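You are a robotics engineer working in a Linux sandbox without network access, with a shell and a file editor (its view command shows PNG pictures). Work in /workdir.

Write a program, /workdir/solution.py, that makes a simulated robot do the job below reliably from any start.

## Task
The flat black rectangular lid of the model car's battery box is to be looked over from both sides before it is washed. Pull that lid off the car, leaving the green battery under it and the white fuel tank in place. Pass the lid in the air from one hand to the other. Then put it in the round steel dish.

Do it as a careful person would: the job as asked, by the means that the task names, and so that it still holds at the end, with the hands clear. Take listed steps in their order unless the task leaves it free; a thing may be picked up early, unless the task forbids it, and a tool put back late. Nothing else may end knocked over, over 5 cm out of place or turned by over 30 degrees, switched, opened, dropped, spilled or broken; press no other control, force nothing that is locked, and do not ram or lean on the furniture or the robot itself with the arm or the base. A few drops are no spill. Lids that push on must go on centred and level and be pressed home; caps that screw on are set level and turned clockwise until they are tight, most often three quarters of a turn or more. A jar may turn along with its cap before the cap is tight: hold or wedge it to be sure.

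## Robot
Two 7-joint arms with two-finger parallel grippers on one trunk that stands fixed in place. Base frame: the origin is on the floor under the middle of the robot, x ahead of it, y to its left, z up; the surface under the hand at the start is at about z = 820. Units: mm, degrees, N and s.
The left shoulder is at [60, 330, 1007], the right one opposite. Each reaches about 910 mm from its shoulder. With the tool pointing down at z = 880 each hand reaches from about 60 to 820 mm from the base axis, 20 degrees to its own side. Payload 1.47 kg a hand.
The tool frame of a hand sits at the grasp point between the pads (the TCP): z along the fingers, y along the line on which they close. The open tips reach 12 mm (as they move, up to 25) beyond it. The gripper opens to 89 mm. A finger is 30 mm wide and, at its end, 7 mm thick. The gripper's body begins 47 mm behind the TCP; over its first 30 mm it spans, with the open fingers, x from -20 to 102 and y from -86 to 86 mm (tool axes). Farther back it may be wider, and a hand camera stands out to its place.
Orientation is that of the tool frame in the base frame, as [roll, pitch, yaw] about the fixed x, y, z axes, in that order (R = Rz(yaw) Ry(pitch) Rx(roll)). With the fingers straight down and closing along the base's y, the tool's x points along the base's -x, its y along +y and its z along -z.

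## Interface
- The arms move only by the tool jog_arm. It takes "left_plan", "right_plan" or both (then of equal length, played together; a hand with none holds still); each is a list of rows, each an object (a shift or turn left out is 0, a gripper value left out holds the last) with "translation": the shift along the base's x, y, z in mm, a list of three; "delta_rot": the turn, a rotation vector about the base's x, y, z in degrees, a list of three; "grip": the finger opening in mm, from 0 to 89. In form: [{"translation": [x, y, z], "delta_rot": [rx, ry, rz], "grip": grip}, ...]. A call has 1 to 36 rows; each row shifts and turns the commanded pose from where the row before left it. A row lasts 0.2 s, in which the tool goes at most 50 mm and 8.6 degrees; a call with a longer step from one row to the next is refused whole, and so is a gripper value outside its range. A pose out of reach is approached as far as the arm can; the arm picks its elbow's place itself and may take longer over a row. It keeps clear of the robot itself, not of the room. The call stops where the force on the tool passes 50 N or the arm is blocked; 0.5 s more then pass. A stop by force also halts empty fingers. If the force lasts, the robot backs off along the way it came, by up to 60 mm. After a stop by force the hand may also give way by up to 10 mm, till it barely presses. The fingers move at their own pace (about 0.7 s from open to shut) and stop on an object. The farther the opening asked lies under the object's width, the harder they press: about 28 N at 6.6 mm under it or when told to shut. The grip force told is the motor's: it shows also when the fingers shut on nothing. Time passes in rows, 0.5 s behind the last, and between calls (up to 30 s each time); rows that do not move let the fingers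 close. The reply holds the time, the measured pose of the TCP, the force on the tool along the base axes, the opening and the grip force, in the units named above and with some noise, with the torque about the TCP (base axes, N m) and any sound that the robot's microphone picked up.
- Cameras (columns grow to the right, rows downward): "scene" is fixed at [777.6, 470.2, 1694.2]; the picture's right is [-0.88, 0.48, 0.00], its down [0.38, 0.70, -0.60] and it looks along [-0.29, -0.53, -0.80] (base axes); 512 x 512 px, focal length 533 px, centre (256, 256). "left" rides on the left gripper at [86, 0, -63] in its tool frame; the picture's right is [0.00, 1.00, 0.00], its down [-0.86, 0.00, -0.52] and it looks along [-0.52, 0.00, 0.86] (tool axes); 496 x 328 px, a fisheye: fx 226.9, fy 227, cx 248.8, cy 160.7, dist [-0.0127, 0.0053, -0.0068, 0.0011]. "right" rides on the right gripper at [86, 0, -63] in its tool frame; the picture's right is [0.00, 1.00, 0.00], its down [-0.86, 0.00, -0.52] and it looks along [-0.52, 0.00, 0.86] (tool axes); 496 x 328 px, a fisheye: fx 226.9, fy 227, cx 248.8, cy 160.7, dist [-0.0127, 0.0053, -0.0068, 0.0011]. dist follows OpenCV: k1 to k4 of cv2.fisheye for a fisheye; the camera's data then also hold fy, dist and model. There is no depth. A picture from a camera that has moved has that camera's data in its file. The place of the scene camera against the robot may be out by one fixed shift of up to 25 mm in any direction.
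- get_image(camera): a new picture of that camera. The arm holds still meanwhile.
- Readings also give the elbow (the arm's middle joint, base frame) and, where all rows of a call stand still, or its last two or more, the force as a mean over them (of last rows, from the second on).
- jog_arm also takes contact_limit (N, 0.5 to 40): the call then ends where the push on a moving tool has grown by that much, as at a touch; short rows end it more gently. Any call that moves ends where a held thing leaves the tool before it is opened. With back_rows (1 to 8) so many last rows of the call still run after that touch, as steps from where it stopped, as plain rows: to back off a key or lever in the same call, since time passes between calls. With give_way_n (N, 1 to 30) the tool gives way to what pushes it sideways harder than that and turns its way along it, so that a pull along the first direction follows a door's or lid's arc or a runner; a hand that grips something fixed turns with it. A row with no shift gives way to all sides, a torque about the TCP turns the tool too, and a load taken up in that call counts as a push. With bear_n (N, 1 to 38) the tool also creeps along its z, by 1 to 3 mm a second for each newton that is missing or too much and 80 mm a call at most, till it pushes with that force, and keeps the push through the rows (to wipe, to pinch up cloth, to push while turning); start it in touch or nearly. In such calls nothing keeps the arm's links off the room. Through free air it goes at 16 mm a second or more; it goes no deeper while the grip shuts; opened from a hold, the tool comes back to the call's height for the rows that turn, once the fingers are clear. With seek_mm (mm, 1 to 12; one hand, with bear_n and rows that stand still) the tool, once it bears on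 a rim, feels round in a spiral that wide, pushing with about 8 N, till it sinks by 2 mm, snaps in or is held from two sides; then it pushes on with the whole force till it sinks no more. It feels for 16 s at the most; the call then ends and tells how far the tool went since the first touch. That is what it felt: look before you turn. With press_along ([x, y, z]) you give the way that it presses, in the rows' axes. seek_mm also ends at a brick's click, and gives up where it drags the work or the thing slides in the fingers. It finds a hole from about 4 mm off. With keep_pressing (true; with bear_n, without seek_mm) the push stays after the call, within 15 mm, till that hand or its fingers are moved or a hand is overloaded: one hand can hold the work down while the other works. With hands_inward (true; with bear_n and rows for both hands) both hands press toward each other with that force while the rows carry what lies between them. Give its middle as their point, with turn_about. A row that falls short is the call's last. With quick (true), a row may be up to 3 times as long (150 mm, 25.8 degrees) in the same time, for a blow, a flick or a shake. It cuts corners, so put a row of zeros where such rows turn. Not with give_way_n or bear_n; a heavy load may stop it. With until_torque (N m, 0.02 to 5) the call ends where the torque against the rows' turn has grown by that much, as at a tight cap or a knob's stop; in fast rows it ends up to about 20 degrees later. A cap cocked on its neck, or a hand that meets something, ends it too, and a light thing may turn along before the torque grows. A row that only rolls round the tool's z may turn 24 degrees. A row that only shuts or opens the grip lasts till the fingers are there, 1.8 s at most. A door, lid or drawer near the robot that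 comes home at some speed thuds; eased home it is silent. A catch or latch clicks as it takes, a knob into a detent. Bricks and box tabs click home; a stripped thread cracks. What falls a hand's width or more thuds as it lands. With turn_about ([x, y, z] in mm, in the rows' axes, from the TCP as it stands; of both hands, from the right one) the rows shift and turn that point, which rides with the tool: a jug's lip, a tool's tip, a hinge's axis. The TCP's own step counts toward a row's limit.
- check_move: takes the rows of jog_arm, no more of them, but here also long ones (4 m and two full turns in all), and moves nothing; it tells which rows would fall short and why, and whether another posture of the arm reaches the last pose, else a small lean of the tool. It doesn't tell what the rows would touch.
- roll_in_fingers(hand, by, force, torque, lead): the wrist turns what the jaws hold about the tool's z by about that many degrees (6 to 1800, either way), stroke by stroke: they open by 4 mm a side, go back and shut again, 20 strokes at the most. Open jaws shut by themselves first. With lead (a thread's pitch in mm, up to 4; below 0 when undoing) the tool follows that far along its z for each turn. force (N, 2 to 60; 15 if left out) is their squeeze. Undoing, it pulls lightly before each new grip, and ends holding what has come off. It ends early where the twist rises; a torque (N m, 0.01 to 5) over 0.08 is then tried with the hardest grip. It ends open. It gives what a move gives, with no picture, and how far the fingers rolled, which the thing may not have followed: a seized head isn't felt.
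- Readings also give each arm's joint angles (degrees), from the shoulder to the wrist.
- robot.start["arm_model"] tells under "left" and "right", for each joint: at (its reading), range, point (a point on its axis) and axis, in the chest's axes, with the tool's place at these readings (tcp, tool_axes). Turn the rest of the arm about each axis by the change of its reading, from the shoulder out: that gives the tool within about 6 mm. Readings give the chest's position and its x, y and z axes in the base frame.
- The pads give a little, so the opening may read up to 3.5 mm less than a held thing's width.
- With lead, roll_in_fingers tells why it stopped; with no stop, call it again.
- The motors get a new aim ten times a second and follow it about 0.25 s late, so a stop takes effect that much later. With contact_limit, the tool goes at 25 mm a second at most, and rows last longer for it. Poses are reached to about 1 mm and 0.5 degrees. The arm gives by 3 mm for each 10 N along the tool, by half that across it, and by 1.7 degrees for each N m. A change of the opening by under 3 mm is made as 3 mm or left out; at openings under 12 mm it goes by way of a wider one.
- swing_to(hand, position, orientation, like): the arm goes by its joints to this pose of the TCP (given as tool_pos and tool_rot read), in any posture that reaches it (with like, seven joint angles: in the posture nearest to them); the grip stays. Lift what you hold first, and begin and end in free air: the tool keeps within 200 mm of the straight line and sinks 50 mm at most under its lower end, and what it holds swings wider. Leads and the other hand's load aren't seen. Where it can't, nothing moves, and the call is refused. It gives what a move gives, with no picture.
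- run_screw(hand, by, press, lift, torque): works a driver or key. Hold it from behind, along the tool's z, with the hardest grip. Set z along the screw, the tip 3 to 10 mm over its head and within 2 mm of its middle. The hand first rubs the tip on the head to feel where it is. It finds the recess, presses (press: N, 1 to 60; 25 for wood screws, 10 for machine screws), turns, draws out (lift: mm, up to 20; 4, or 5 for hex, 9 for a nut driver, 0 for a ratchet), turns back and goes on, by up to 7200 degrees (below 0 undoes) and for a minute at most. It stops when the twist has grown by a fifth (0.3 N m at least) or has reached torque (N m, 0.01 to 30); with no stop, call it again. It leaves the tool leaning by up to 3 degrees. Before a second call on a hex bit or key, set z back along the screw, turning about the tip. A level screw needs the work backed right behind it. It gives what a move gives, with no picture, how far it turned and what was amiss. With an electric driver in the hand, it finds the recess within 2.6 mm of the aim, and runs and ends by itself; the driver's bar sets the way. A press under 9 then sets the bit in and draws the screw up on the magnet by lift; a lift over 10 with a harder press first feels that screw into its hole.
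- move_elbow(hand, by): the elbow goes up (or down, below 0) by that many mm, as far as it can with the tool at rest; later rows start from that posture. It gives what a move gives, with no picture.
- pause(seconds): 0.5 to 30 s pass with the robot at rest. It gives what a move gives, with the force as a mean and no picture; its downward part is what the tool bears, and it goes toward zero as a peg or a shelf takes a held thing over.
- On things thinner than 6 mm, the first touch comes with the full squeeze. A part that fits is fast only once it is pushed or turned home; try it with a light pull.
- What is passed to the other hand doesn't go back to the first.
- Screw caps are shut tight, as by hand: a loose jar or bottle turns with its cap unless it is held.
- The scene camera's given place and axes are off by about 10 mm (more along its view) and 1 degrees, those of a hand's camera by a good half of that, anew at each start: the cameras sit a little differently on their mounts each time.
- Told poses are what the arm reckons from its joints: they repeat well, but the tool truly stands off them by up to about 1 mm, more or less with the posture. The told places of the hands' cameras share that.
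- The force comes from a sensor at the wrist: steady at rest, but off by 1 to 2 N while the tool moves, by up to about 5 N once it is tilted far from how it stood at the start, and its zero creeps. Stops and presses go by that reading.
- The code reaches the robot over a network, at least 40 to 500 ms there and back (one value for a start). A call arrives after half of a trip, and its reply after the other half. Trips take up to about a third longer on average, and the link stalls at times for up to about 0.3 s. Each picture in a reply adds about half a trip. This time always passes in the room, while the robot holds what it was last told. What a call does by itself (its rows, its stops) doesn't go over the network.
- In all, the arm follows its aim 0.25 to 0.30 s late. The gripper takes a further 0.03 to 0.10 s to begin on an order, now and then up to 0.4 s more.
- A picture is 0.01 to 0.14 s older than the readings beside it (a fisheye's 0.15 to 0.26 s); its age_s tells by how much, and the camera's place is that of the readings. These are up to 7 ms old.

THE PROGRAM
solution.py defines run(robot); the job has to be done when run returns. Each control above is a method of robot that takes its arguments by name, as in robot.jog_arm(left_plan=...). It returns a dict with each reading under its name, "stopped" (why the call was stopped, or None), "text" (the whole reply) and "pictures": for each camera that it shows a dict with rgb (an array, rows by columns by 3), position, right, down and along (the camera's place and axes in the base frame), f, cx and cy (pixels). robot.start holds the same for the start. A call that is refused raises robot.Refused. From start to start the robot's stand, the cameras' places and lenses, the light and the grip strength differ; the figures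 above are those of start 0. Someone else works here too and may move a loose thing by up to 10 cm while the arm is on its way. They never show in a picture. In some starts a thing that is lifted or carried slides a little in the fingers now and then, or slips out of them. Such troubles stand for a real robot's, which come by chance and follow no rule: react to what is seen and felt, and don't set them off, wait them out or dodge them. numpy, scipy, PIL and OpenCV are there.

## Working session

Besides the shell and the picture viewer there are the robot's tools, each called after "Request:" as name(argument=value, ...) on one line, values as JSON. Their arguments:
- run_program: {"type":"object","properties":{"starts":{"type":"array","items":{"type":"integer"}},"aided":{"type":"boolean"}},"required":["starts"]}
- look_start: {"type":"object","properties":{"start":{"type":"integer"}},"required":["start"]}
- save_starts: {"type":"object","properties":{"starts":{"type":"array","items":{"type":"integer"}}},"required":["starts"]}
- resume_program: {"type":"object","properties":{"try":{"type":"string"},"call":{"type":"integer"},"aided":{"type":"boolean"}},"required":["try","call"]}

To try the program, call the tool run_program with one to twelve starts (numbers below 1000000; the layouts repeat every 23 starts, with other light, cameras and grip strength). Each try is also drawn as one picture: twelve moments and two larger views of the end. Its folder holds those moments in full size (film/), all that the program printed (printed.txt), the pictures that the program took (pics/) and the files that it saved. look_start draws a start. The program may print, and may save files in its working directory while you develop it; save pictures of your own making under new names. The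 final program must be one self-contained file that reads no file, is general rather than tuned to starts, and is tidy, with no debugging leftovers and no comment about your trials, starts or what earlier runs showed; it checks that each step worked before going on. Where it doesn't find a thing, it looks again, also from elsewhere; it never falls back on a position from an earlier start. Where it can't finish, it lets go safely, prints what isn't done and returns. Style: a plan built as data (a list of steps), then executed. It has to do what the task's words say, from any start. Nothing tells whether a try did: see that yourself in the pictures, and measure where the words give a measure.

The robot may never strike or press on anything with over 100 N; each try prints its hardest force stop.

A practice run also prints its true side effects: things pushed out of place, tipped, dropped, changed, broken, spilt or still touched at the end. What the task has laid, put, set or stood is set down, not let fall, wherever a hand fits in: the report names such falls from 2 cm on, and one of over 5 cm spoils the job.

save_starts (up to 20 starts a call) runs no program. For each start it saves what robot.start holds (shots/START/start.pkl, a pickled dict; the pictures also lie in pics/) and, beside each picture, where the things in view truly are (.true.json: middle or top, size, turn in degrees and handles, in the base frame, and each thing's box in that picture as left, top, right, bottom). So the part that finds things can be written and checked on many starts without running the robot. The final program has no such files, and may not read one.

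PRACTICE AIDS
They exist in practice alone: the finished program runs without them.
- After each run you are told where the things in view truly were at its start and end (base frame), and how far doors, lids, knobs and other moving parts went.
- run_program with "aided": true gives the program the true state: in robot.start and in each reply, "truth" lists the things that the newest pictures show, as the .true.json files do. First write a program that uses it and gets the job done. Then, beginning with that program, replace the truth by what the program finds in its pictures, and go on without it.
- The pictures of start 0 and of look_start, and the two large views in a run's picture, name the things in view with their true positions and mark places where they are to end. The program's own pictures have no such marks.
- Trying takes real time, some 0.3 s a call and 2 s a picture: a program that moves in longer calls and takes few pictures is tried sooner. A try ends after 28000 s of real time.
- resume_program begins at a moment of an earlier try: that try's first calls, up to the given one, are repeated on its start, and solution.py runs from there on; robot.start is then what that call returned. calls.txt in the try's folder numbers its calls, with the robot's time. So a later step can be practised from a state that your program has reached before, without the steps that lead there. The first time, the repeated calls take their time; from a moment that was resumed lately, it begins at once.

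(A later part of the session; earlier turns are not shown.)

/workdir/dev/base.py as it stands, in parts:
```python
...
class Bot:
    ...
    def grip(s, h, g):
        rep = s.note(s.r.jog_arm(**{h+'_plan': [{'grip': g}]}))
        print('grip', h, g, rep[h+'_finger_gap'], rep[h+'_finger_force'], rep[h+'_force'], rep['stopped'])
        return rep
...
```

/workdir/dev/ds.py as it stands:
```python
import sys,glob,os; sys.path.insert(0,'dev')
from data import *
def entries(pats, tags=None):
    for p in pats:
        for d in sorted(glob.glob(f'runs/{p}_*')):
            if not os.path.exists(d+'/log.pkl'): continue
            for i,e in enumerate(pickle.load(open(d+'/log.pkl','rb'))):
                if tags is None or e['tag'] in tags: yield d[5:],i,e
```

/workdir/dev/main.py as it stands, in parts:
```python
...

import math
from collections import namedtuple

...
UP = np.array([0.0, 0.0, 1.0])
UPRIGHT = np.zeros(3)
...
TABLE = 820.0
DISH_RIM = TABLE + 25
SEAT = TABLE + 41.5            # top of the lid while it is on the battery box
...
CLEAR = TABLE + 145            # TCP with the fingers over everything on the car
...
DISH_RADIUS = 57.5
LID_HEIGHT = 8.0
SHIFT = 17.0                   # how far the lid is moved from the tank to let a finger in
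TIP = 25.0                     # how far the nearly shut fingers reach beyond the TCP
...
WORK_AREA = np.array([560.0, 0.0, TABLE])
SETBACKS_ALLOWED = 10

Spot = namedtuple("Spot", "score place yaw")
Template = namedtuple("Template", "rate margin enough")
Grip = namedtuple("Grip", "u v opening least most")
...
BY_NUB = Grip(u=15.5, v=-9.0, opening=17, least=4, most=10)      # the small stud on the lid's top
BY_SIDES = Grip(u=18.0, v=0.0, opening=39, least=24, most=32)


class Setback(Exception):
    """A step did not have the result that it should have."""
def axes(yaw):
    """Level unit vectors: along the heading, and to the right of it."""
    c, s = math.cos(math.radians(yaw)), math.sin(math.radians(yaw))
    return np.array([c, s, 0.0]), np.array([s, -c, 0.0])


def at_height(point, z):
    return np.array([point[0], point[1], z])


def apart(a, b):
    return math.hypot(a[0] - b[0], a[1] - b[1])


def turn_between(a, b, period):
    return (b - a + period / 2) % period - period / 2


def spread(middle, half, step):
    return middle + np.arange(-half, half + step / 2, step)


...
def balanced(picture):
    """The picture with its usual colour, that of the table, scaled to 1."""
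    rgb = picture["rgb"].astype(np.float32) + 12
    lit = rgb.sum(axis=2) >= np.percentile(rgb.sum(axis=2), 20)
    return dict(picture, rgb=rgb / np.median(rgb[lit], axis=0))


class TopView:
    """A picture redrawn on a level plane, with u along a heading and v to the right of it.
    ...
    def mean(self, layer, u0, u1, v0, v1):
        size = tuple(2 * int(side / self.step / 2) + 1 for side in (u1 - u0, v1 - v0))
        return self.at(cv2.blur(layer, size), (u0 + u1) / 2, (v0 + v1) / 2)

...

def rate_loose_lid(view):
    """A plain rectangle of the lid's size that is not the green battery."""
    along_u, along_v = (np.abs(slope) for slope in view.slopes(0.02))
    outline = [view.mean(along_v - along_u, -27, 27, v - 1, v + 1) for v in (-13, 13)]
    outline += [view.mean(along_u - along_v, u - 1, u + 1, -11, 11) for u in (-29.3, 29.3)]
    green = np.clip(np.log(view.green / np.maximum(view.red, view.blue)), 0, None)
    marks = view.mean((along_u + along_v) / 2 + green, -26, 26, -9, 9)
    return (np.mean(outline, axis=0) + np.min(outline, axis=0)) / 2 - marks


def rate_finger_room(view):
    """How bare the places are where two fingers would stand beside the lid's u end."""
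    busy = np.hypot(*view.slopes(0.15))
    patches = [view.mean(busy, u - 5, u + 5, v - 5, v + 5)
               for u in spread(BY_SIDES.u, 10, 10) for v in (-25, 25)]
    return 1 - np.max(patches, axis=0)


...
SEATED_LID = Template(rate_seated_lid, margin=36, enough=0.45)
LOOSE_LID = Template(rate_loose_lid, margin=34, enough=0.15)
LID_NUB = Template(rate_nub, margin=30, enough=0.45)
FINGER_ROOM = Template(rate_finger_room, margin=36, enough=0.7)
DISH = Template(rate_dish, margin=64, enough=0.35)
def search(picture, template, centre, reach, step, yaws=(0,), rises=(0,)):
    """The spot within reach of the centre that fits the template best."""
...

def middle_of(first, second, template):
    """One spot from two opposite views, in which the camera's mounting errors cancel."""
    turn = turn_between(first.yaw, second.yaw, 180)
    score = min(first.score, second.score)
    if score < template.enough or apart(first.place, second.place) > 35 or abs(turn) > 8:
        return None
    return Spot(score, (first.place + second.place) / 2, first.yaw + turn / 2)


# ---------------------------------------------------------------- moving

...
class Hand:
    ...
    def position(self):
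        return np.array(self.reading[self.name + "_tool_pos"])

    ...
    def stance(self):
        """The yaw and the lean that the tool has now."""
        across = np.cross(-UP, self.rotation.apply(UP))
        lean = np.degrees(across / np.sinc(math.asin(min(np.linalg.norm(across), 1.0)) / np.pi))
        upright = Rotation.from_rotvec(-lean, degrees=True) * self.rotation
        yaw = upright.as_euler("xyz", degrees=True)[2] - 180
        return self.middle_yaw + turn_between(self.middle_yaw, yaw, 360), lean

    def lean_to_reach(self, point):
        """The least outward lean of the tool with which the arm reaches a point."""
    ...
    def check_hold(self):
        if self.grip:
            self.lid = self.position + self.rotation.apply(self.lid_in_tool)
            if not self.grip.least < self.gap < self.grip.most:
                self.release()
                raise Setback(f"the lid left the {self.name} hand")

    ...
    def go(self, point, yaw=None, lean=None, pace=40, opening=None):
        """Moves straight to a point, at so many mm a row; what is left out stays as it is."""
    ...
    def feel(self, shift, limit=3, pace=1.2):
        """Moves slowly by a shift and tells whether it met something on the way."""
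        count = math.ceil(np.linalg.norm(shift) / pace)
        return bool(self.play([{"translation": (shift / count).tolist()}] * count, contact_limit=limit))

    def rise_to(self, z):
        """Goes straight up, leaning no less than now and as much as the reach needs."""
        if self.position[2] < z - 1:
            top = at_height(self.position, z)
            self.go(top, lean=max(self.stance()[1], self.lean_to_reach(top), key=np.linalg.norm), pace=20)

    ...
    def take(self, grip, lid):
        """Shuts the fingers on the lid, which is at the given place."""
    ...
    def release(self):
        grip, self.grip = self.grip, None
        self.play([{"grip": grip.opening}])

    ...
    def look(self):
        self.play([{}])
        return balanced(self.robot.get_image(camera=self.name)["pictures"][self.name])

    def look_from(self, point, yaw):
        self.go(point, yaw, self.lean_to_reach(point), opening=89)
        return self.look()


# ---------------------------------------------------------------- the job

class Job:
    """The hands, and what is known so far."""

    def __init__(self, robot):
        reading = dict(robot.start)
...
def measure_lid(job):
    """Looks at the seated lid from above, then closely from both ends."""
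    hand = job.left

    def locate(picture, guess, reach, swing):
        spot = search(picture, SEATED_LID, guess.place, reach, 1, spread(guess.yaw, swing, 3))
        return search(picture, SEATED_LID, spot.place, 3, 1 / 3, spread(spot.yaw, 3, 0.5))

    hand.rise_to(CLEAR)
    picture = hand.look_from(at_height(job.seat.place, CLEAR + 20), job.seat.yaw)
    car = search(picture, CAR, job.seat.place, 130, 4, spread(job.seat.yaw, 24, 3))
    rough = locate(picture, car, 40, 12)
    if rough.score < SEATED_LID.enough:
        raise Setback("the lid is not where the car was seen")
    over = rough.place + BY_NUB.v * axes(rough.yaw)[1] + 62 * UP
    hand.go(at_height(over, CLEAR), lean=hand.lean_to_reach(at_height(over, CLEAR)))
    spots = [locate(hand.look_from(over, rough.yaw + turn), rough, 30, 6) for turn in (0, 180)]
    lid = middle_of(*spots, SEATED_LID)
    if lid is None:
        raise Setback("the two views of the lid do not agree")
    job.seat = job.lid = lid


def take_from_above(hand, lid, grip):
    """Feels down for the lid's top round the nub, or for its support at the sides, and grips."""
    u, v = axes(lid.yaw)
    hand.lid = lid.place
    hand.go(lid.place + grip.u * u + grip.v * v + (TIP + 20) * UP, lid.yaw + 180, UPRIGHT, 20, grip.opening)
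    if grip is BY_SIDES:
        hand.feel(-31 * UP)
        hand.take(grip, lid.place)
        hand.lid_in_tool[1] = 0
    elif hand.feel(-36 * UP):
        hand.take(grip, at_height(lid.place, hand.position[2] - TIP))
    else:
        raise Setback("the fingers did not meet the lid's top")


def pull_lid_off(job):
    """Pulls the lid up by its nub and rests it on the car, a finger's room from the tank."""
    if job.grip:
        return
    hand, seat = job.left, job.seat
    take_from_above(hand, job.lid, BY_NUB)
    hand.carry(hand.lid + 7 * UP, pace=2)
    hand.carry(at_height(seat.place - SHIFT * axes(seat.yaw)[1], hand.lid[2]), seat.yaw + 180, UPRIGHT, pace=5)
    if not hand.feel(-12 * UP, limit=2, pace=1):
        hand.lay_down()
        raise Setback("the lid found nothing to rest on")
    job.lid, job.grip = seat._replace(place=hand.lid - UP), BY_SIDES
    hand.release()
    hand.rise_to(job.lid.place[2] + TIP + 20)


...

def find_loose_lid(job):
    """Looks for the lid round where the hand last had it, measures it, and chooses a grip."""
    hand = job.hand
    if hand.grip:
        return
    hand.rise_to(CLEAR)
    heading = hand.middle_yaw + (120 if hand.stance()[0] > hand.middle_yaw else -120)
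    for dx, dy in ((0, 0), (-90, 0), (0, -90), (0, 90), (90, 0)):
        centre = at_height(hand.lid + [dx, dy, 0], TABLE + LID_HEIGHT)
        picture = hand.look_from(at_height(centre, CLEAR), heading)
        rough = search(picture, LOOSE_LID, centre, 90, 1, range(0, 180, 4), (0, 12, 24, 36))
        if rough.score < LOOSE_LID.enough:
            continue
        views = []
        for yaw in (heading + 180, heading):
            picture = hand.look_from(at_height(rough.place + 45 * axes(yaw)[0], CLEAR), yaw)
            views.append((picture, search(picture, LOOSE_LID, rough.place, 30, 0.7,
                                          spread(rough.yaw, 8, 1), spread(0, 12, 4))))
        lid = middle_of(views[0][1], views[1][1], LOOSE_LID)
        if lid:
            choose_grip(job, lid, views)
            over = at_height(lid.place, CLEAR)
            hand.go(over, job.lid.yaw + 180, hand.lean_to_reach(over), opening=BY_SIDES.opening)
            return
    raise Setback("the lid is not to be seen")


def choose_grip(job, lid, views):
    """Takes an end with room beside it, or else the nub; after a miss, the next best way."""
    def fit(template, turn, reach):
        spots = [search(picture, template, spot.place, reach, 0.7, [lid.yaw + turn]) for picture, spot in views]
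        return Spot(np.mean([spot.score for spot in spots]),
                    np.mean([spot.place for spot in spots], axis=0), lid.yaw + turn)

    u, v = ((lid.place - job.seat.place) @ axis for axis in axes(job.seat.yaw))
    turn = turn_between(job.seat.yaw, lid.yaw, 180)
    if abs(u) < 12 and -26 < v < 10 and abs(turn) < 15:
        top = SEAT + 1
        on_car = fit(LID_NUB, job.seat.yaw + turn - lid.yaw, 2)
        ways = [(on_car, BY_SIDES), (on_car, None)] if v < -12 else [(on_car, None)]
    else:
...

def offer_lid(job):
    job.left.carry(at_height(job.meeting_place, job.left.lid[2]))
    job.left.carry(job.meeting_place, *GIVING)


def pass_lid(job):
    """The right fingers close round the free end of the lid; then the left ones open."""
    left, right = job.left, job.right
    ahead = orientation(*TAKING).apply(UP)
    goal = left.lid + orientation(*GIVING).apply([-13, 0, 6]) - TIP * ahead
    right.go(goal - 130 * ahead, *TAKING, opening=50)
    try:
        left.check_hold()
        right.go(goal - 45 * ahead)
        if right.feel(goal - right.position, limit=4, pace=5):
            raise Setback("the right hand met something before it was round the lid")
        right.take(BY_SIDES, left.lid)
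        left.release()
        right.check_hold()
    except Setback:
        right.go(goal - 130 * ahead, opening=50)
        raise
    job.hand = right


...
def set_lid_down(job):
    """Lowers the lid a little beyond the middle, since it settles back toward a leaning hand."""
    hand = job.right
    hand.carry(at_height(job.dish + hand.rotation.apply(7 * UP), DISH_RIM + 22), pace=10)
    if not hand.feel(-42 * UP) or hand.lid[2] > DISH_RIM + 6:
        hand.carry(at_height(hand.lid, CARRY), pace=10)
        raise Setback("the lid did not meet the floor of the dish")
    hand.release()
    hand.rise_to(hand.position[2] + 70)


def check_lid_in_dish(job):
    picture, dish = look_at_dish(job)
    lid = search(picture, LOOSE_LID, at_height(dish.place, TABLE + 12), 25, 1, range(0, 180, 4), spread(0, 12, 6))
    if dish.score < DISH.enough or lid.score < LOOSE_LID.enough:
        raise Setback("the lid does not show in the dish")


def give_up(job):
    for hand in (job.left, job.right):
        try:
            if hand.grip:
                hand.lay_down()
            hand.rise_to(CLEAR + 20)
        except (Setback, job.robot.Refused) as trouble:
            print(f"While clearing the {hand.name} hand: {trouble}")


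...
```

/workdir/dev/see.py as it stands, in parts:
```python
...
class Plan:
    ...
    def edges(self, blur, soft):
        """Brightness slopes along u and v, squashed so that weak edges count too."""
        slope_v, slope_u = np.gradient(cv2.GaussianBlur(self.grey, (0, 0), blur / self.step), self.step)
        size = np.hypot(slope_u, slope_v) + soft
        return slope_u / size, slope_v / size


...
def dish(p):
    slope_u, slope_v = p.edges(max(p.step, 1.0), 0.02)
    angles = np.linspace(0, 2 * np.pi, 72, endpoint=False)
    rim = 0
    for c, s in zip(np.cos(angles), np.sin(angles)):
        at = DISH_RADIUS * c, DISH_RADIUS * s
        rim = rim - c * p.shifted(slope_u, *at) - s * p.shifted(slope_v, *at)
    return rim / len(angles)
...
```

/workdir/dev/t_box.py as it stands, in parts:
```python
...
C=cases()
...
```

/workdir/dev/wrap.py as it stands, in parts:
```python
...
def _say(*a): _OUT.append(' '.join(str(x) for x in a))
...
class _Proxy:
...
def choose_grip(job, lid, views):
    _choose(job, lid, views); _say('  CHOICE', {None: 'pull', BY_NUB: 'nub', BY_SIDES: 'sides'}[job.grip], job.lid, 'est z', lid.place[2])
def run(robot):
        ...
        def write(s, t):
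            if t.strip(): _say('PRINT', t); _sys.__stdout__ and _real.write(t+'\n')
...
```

```bash
cd /workdir && python3 - <<'E'
s=open('dev/main.py').read()
def rep(a,b,n=1):
    global s
    assert s.count(a)==n,(a,s.count(a))
    s=s.replace(a,b)
def cut(a,b,new):
    global s
    i=s.index(a); j=s.index(b,i); s=s[:i]+new+s[j:]
rep('''LID_HEIGHT = 8.0
''','''LID_HALF = np.array([30.0, 13.3, 3.6])      # half its length, width and height, less the bevels
''')
rep('''SETBACKS_ALLOWED = 10
''','''LID_FIT_ENOUGH = 0.3
SETBACKS_ALLOWED = 10
''')
rep('Spot = namedtuple("Spot", "score place yaw")','Spot = namedtuple("Spot", "score place yaw roll", defaults=[0.0])')
rep('''BY_SIDES = Grip(u=18.0, v=0.0, opening=39, least=24, most=32)
''','''BY_SIDES = Grip(u=18.0, v=0.0, opening=39, least=24, most=32)
BY_SIDES_OR_FACES = BY_SIDES._replace(least=6)
''')
cut('def rate_loose_lid','def rate_finger_room','')
rep('LOOSE_LID = Template(rate_loose_lid, margin=34, enough=0.15)\n','')
cut('def middle_of','# ---------------------------------------------------------------- moving','''def middle_of(first, second, enough):
    """One spot from two opposite views, in which the camera's mounting errors cancel."""
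    turn = turn_between(first.yaw, second.yaw, 180)
    score = min(first.score, second.score)
    if score < enough or apart(first.place, second.place) > 35 or abs(turn) > 8:
        return None
    return Spot(score, (first.place + second.place) / 2, first.yaw + turn / 2, (first.roll + second.roll) / 2)


class EdgeView:
    """The edges of a picture, redrawn on a level plane, against which boxes are rated.
    Places and directions in it are complex numbers, column + 1j * row."""

    STEP = 0.8

    def __init__(self, picture, centre, reach):
        view = TopView(picture, centre, 0, 0, reach, self.STEP)
        self.camera, self.centre, self.middle = picture["position"], centre, view.margin
        red, green, blue = view.red, view.green, view.blue
        layers = (view.grey, 1.5 * np.log(red / blue), 1.5 * np.log(green / np.sqrt(red * blue)))
        gradients = (np.gradient(cv2.GaussianBlur(layer, (0, 0), 1.1), self.STEP) for layer in layers)
        slopes = np.array([right + 1j * down for down, right in gradients])
        power = np.sum(np.abs(slopes) ** 2, axis=0)
        inner = slice(self.middle // 2, -self.middle // 2)
        grain = np.percentile(power[inner, inner], 25)
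        across = np.sum(slopes ** 2, axis=0) / (power + grain + 0.01 ** 2)
        marks = power / (power + 8 * grain + 0.03 ** 2) + np.clip(3 * np.log(green / np.maximum(red, blue)), 0, 1)
        self.sharp = np.dstack([across.real, across.imag, marks]).astype(np.float32)
        self.soften(0.4)

    def soften(self, blur):
        real, imaginary, self.marks = cv2.split(cv2.GaussianBlur(self.sharp, (0, 0), blur / self.STEP))
        self.across = real + 1j * imaginary

    def pixels(self, points):
        rays = points - self.camera
        flat = self.camera - self.centre + rays * (self.centre[2] - self.camera[2]) / rays[:, 2:]
        return (flat[:, 0] - 1j * flat[:, 1]) / self.STEP + self.middle * (1 + 1j)

    def mean_along(self, layer, starts, ends, count):
        line = np.linspace(starts, ends, count + 2)[1:-1]
        rows, columns = (np.clip(part + 0.5, 0, 2 * self.middle).astype(int) for part in (line.imag, line.real))
        return layer[rows, columns].mean(axis=0)

    def rate(self, middles, rotations):
        """For boxes of the lid's size: edges on all four sides, and a plain face that is not green."""
        toward_camera = np.sign(np.einsum("ni,nik->nk", self.camera - middles, rotations))
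        half_axes = rotations * (toward_camera * LID_HALF)[:, None, :]

        def line(start, end):
            return [self.pixels(middles + half_axes @ corner) for corner in (start, end)]

        def long_edge(v, w):
            return edge(*line((-1, v, w), (1, v, w)), 10)

        def short_edge(u, w):
            return edge(*line((u, -1, w), (u, 1, w)), 5)

        def edge(starts, ends, count):
            return -np.real(self.mean_along(self.across, starts, ends, count) * np.exp(-2j * np.angle(ends - starts)))

        sides = [long_edge(-1, 1), (long_edge(1, 1) + long_edge(1, -1)) / 2,
                 short_edge(-1, 1), (short_edge(1, 1) + short_edge(1, -1)) / 2]
        marks = [self.mean_along(self.marks, *line((-0.95, v, 1), (0.95, v, 1)), 7) for v in (-0.4, 0.4)]
        return 0.6 * np.mean(sides, axis=0) + 0.4 * np.min(sides, axis=0) - np.mean(marks, axis=0)


def fit_lid(pictures, centre, reach, seat):
    """The lid, lying in any way near the centre but not beyond its seat, that suits all pictures best.
    Many random poses (x, y, z, yaw, pitch, roll) climb toward a fit, on ever sharper edges."""
    centre, bounds = at_height(centre, TABLE + 25), np.array([reach, reach, 45])
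    views = [EdgeView(picture, centre, reach + 70) for picture in pictures]

    def rate(poses):
        middles, rotations = poses[:, :3], Rotation.from_euler("ZYX", poses[:, 3:], degrees=True).as_matrix()
        possible = np.all(np.abs(middles - centre) < bounds, axis=1) & ((middles - seat.place) @ axes(seat.yaw)[1] < 18)
        return np.where(possible, np.mean([view.rate(middles, rotations) for view in views], axis=0), -1)

    chance, count = np.random.default_rng(0), 40000 + 20 * reach ** 2
    poses = np.column_stack([centre + chance.uniform(-1, 1, (count, 3)) * [reach, reach, 28],
                             chance.uniform(0, 180, count), chance.normal(0, 10, count),
                             chance.normal(0, chance.choice([12, 12, 70], count))])
    for blur, keep, rounds in ((2.8, count // 50, 20), (1.2, 400, 40), (0.4, 50, 100)):
        for view in views:
            view.soften(blur)
        scores = rate(poses)
        best = np.argsort(-scores)[:keep]
        poses, scores = poses[best], scores[best]
        for _ in range(rounds):
            stride = blur * chance.uniform(0.3, 1.5, (keep, 1)) * [0.7, 0.7, 1.2, 1.5, 2.5, 4]
            tried = poses + chance.normal(0, stride)
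            rated = rate(tried)
            poses, scores = np.where((rated > scores)[:, None], tried, poses), np.maximum(rated, scores)
    pose = poses[np.argmax(scores)]
    return Spot(scores.max(), pose[:3] + LID_HALF[2] * UP, pose[3], abs(turn_between(0, pose[5], 180)))


def height_error(pictures, centre):
    """How much too high these pictures place things: the table's grain matches only at one height."""
    def agreement(rise):
        greys = [TopView(picture, at_height(centre, TABLE + rise), 0, 0, 110, 1).grey for picture in pictures]
        grain = [np.tanh((cv2.GaussianBlur(grey, (0, 0), 1) - cv2.GaussianBlur(grey, (0, 0), 4)) / 0.005)
                 for grey in greys]
        return sum(np.mean(first * second) for first, second in itertools.combinations(grain, 2))

    return max(spread(0, 24, 1), key=agreement)


''')
rep('import math\n','import itertools\nimport math\n')
rep('middle_of(*spots, SEATED_LID)','middle_of(*spots, SEATED_LID.enough)')
rep('''            if not self.grip.least < self.gap < self.grip.most:
                self.release()
''','''            if self.gap < 3:
                self.release()
''')
rep('''        return self.look()

''','''        return self.look()

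    def look_round(self, point, yaw):
        """Three pictures of a place, from three points and with the same heading."""
        u, v = axes(yaw)
        return [self.look_from(at_height(point + ahead * u + aside * v, CLEAR), yaw)
                for ahead, aside in ((46, 45), (46, -45), (-14, 0))]

''')
cut('def take_from_above','def pull_lid_off','''def take_from_above(hand, lid, grip):
    """Feels down for the lid's top round the nub, or else for what is under the lid, and grips."""
    u, v = axes(lid.yaw)
    hand.lid = lid.place
    over = at_height(lid.place + grip.u * u + grip.v * v, max(lid.place[2], SEAT) + TIP + 20)
    hand.go(over, lid.yaw + 180, UPRIGHT, pace=20, opening=grip.opening)
    touched = hand.feel((lid.place[2] + TIP - 16 - over[2]) * UP)
    if grip is not BY_NUB:
        hand.take(grip, lid.place)
        hand.lid_in_tool[1] = 0
    elif touched:
        hand.take(grip, at_height(lid.place, hand.position[2] - TIP))
    else:
        raise Setback("the fingers did not meet the lid's top")


''')
cut('def find_loose_lid','def offer_lid','''def find_loose_lid(job):
    """Looks for the lid round where the hand last had it, measures it, and chooses a grip."""
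    hand = job.hand
    if hand.grip:
        return
    hand.rise_to(CLEAR)
    for dx, dy, swing in ((0, 0, 120), (0, 0, 60), (-90, 0, 120), (0, -90, 120), (0, 90, 120), (90, 0, 120)):
        centre = hand.lid + [dx, dy, 0]
        heading = hand.middle_yaw + math.copysign(swing, hand.stance()[0] - hand.middle_yaw)
        front = hand.look_round(centre, heading)
        first = fit_lid(front, centre, 75, job.seat)
        if first.score < LID_FIT_ENOUGH:
            continue
        back = hand.look_round(first.place, heading + 180)
        second = fit_lid(back, first.place, 30, job.seat)
        lid = middle_of(first, second, LID_FIT_ENOUGH)
        if lid:
            lid = lid._replace(place=lid.place - height_error(back, lid.place) * UP)
            choose_grip(job, lid, [(front[-1], first), (back[-1], second)])
            over = at_height(lid.place, CLEAR)
            hand.go(over, job.lid.yaw + 180, hand.lean_to_reach(over), opening=BY_SIDES.opening)
            return
    raise Setback("the lid is not to be seen")


def choose_grip(job, lid, views):
    """Takes an end with room beside it, or else the nub; after a miss, the next best way."""
    def fit(template, turn, reach):
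        spots = [search(picture, template, spot.place, reach, 0.7, [lid.yaw + turn]) for picture, spot in views]
        place = at_height(np.mean([spot.place for spot in spots], axis=0), lid.place[2])
        return Spot(np.mean([spot.score for spot in spots]), place, lid.yaw + turn)

    u, v = ((lid.place - job.seat.place) @ axis for axis in axes(job.seat.yaw))
    askew = turn_between(job.seat.yaw, lid.yaw, 180)
    if abs(u) < 12 and v > -24 and abs(askew) < 15 and lid.roll < 35:
        on_car = fit(LID_NUB, job.seat.yaw + askew - lid.yaw, 2)
        on_car = on_car._replace(place=at_height(on_car.place, SEAT + 1))
        ways = [(on_car, BY_SIDES), (on_car, None)] if v < -12 else [(on_car, None)]
    else:
        across = BY_SIDES if lid.roll < 35 else BY_SIDES_OR_FACES
        ways = [(fit(FINGER_ROOM, turn, 0), across) for turn in (0, 180)]
        nubs = [fit(LID_NUB, turn, 2) for turn in (0, 180) if lid.roll < 35]
        ways += [(nub._replace(score=FINGER_ROOM.enough), BY_NUB) for nub in nubs if nub.score >= LID_NUB.enough]
        ways.sort(key=lambda way: -way[0].score)
    job.lid, job.grip = ways[job.misses % len(ways)]
    job.misses += 1


''')
rep("right.take(BY_SIDES, left.lid)","right.take(BY_SIDES_OR_FACES, left.lid)")
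rep("hand.lid[2] > DISH_RIM + 6","hand.lid[2] > DISH_RIM + 12")
cut('    lid = search(picture, LOOSE_LID, at_height(dish.place','def give_up(job)','''    if dish.score < DISH.enough or fit_lid([picture], dish.place, 30, job.seat).score < LID_FIT_ENOUGH:
        raise Setback("the lid does not show in the dish")


''')
open('dev/main.py','w').write(s)
w=open('dev/wrap.py').read()
w=w.replace("{None: 'pull', BY_NUB: 'nub', BY_SIDES: 'sides'}[job.grip], job.lid, 'est z', lid.place[2])","{None: 'pull', BY_NUB: 'nub', BY_SIDES: 'sides', BY_SIDES_OR_FACES: 'any'}[job.grip], '%.2f' % job.lid.score, job.lid.place, '%.0f roll %.0f' % (job.lid.yaw, lid.roll))")
w+='''_fit = fit_lid
def fit_lid(*a):
    r = _fit(*a); _say('  fit pic', len(_LOG)-1, '%.2f' % r.score, r.place, '%.0f roll %.0f' % (r.yaw, r.roll)); return r
'''
open('dev/wrap.py','w').write(w)
E
cat > dev/t_fit.py <<'E'
import sys; sys.path.insert(0,'dev')
from t_box import *
def one(i):
    n,A,Bv,t=C[i]; c=np.array(t['centre']); seat=M.Spot(1,t['seat'][0],123)
    F=[M.balanced(e['pic']) for e in A]; K=[M.balanced(e['pic']) for e in Bv]; t0=time.time()
    a=M.fit_lid(F,c+[-25,-15,0],75,seat); t1=time.time()-t0; b=M.fit_lid(K,a.place,30,seat); l=M.middle_of(a,b,0.3)
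    o=f"{n:6s} t{t['tilt']:3d} {a.score:.2f} {b.score:.2f} roll {a.roll:3.0f} {b.roll:3.0f} {t1:.1f}s"
    if l and len(K)>1:
        h=M.height_error(K,l.place); h2=M.height_error(F,l.place); top=c[2]+(1.5 if t['tilt']<90 else 6.5)
        o+=f" d {(l.place-c)[:2].round(1)} dz {l.place[2]-h-top:5.1f} (h {h} {h2}) yaw {M.turn_between(t['yaw'],l.yaw,180):4.1f}"
        views=[(F[-1],a),(K[-1],b)]
        for T,r in ((M.LID_NUB,2),(M.FINGER_ROOM,0)):
            o+=' |'
            for turn in (0,180):
                S=[M.search(p,T,s.place,r,0.7,[l.yaw+turn]) for p,s in views]; o+=' %.2f'%np.mean([s.score for s in S])
                if T is M.LID_NUB and np.mean([s.score for s in S])>.45: o+=str((np.mean([s.place for s in S],axis=0)-c)[:2].round(1))
    return o
with Pool(2) as p: print('\n'.join(p.map(one,range(len(C)))))
E
python3 dev/t_fit.py
```

```text
17/34  t167 0.67 0.75 roll   5   5 3.9s d [-0.6  0.5] dz   0.3 (h 0.0 1.0) yaw -0.7 | -0.01 0.02 | 0.68 0.63
17/35  t  0 0.61 0.69 roll   7   4 3.4s d [-1.1 -0.5] dz  -5.8 (h 8.0 7.0) yaw -0.3 | 0.92[-0.6  0.7] -0.00 | 0.53 0.58
17/36  t  0 0.80 0.76 roll  25  11 3.3s d [-1.4  0.1] dz  -6.4 (h 5.0 4.0) yaw -0.8 | 0.92[-0.9 -0.8] 0.00 | 0.61 0.72
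17/37  t  5 0.70 0.70 roll   7   1 3.7s d [-1.9 -1.2] dz  -4.9 (h 13.0 13.0) yaw -1.7 | 0.82[ 0.4 -1. ] 0.01 | 0.48 0.50
17/38  t167 0.75 0.79 roll   8   3 3.3s d [-0.5  0.7] dz  -2.3 (h 13.0 13.0) yaw  0.8 | 0.01 0.01 | 0.71 0.72
17/39  t  0 0.70 0.70 roll   7   5 3.9s d [-1.5 -0.6] dz  -4.9 (h 0.0 -3.0) yaw -0.4 | 0.89[-0.8 -1.1] 0.04 | 0.70 0.65
17/40  t  0 0.69 0.73 roll  16   5 3.3s d [ 0.4 -0.9] dz  -4.4 (h -5.0 -6.0) yaw -1.4 | 0.94[ 0.3 -0.1] 0.06 | 0.58 0.51
17/41  t  2 0.64 0.73 roll   9  11 3.1s d [-0.5  0.1] dz  -4.1 (h -5.0 -4.0) yaw -1.0 | 0.95[0.2 0.4] -0.01 | 0.49 0.67
17/42  t  0 0.77 0.83 roll   1   4 3.2s d [1.9 0.9] dz  -3.6 (h 5.0 5.0) yaw -1.0 | 0.86[ 0.8 -0.4] 0.00 | 0.93 0.65
17/43  t  0 0.81 0.78 roll  19  10 3.4s d [-1.   1.3] dz  -4.4 (h 4.0 3.0) yaw -0.3 | 0.92[-0.9  1. ] 0.02 | 0.78 0.78
17/44  t  5 0.77 0.74 roll   1   4 3.7s d [-0.7 -1.8] dz  -3.4 (h 0.0 1.0) yaw -0.9 | 0.86[ 0.7 -1.4] 0.01 | 0.47 0.50
17/45  t 38 0.32 0.26 roll  15  80 3.6s
16/0   t167 0.38 0.70 roll   7  15 3.2s
16/1   t 15 0.76 0.85 roll   1   6 2.3s
16/1   t 35 0.20 0.61 roll  87  86 2.2s
16/3   t 22 0.76 0.62 roll  18  25 3.2s
16/2   t 56 0.28 0.60 roll  86  67 2.3s
16/4   t167 0.57 0.58 roll   7   2 2.3s
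16/5   t  0 0.67 0.77 roll   8   0 2.2s
16/6   t  0 0.78 0.80 roll  15   9 2.2s
14/28  t168 0.82 0.71 roll   2  11 2.1s
14/28  t  5 0.79 0.77 roll   4   6 2.3s
14/32  t  0 0.84 0.77 roll   1   0 2.1s
```

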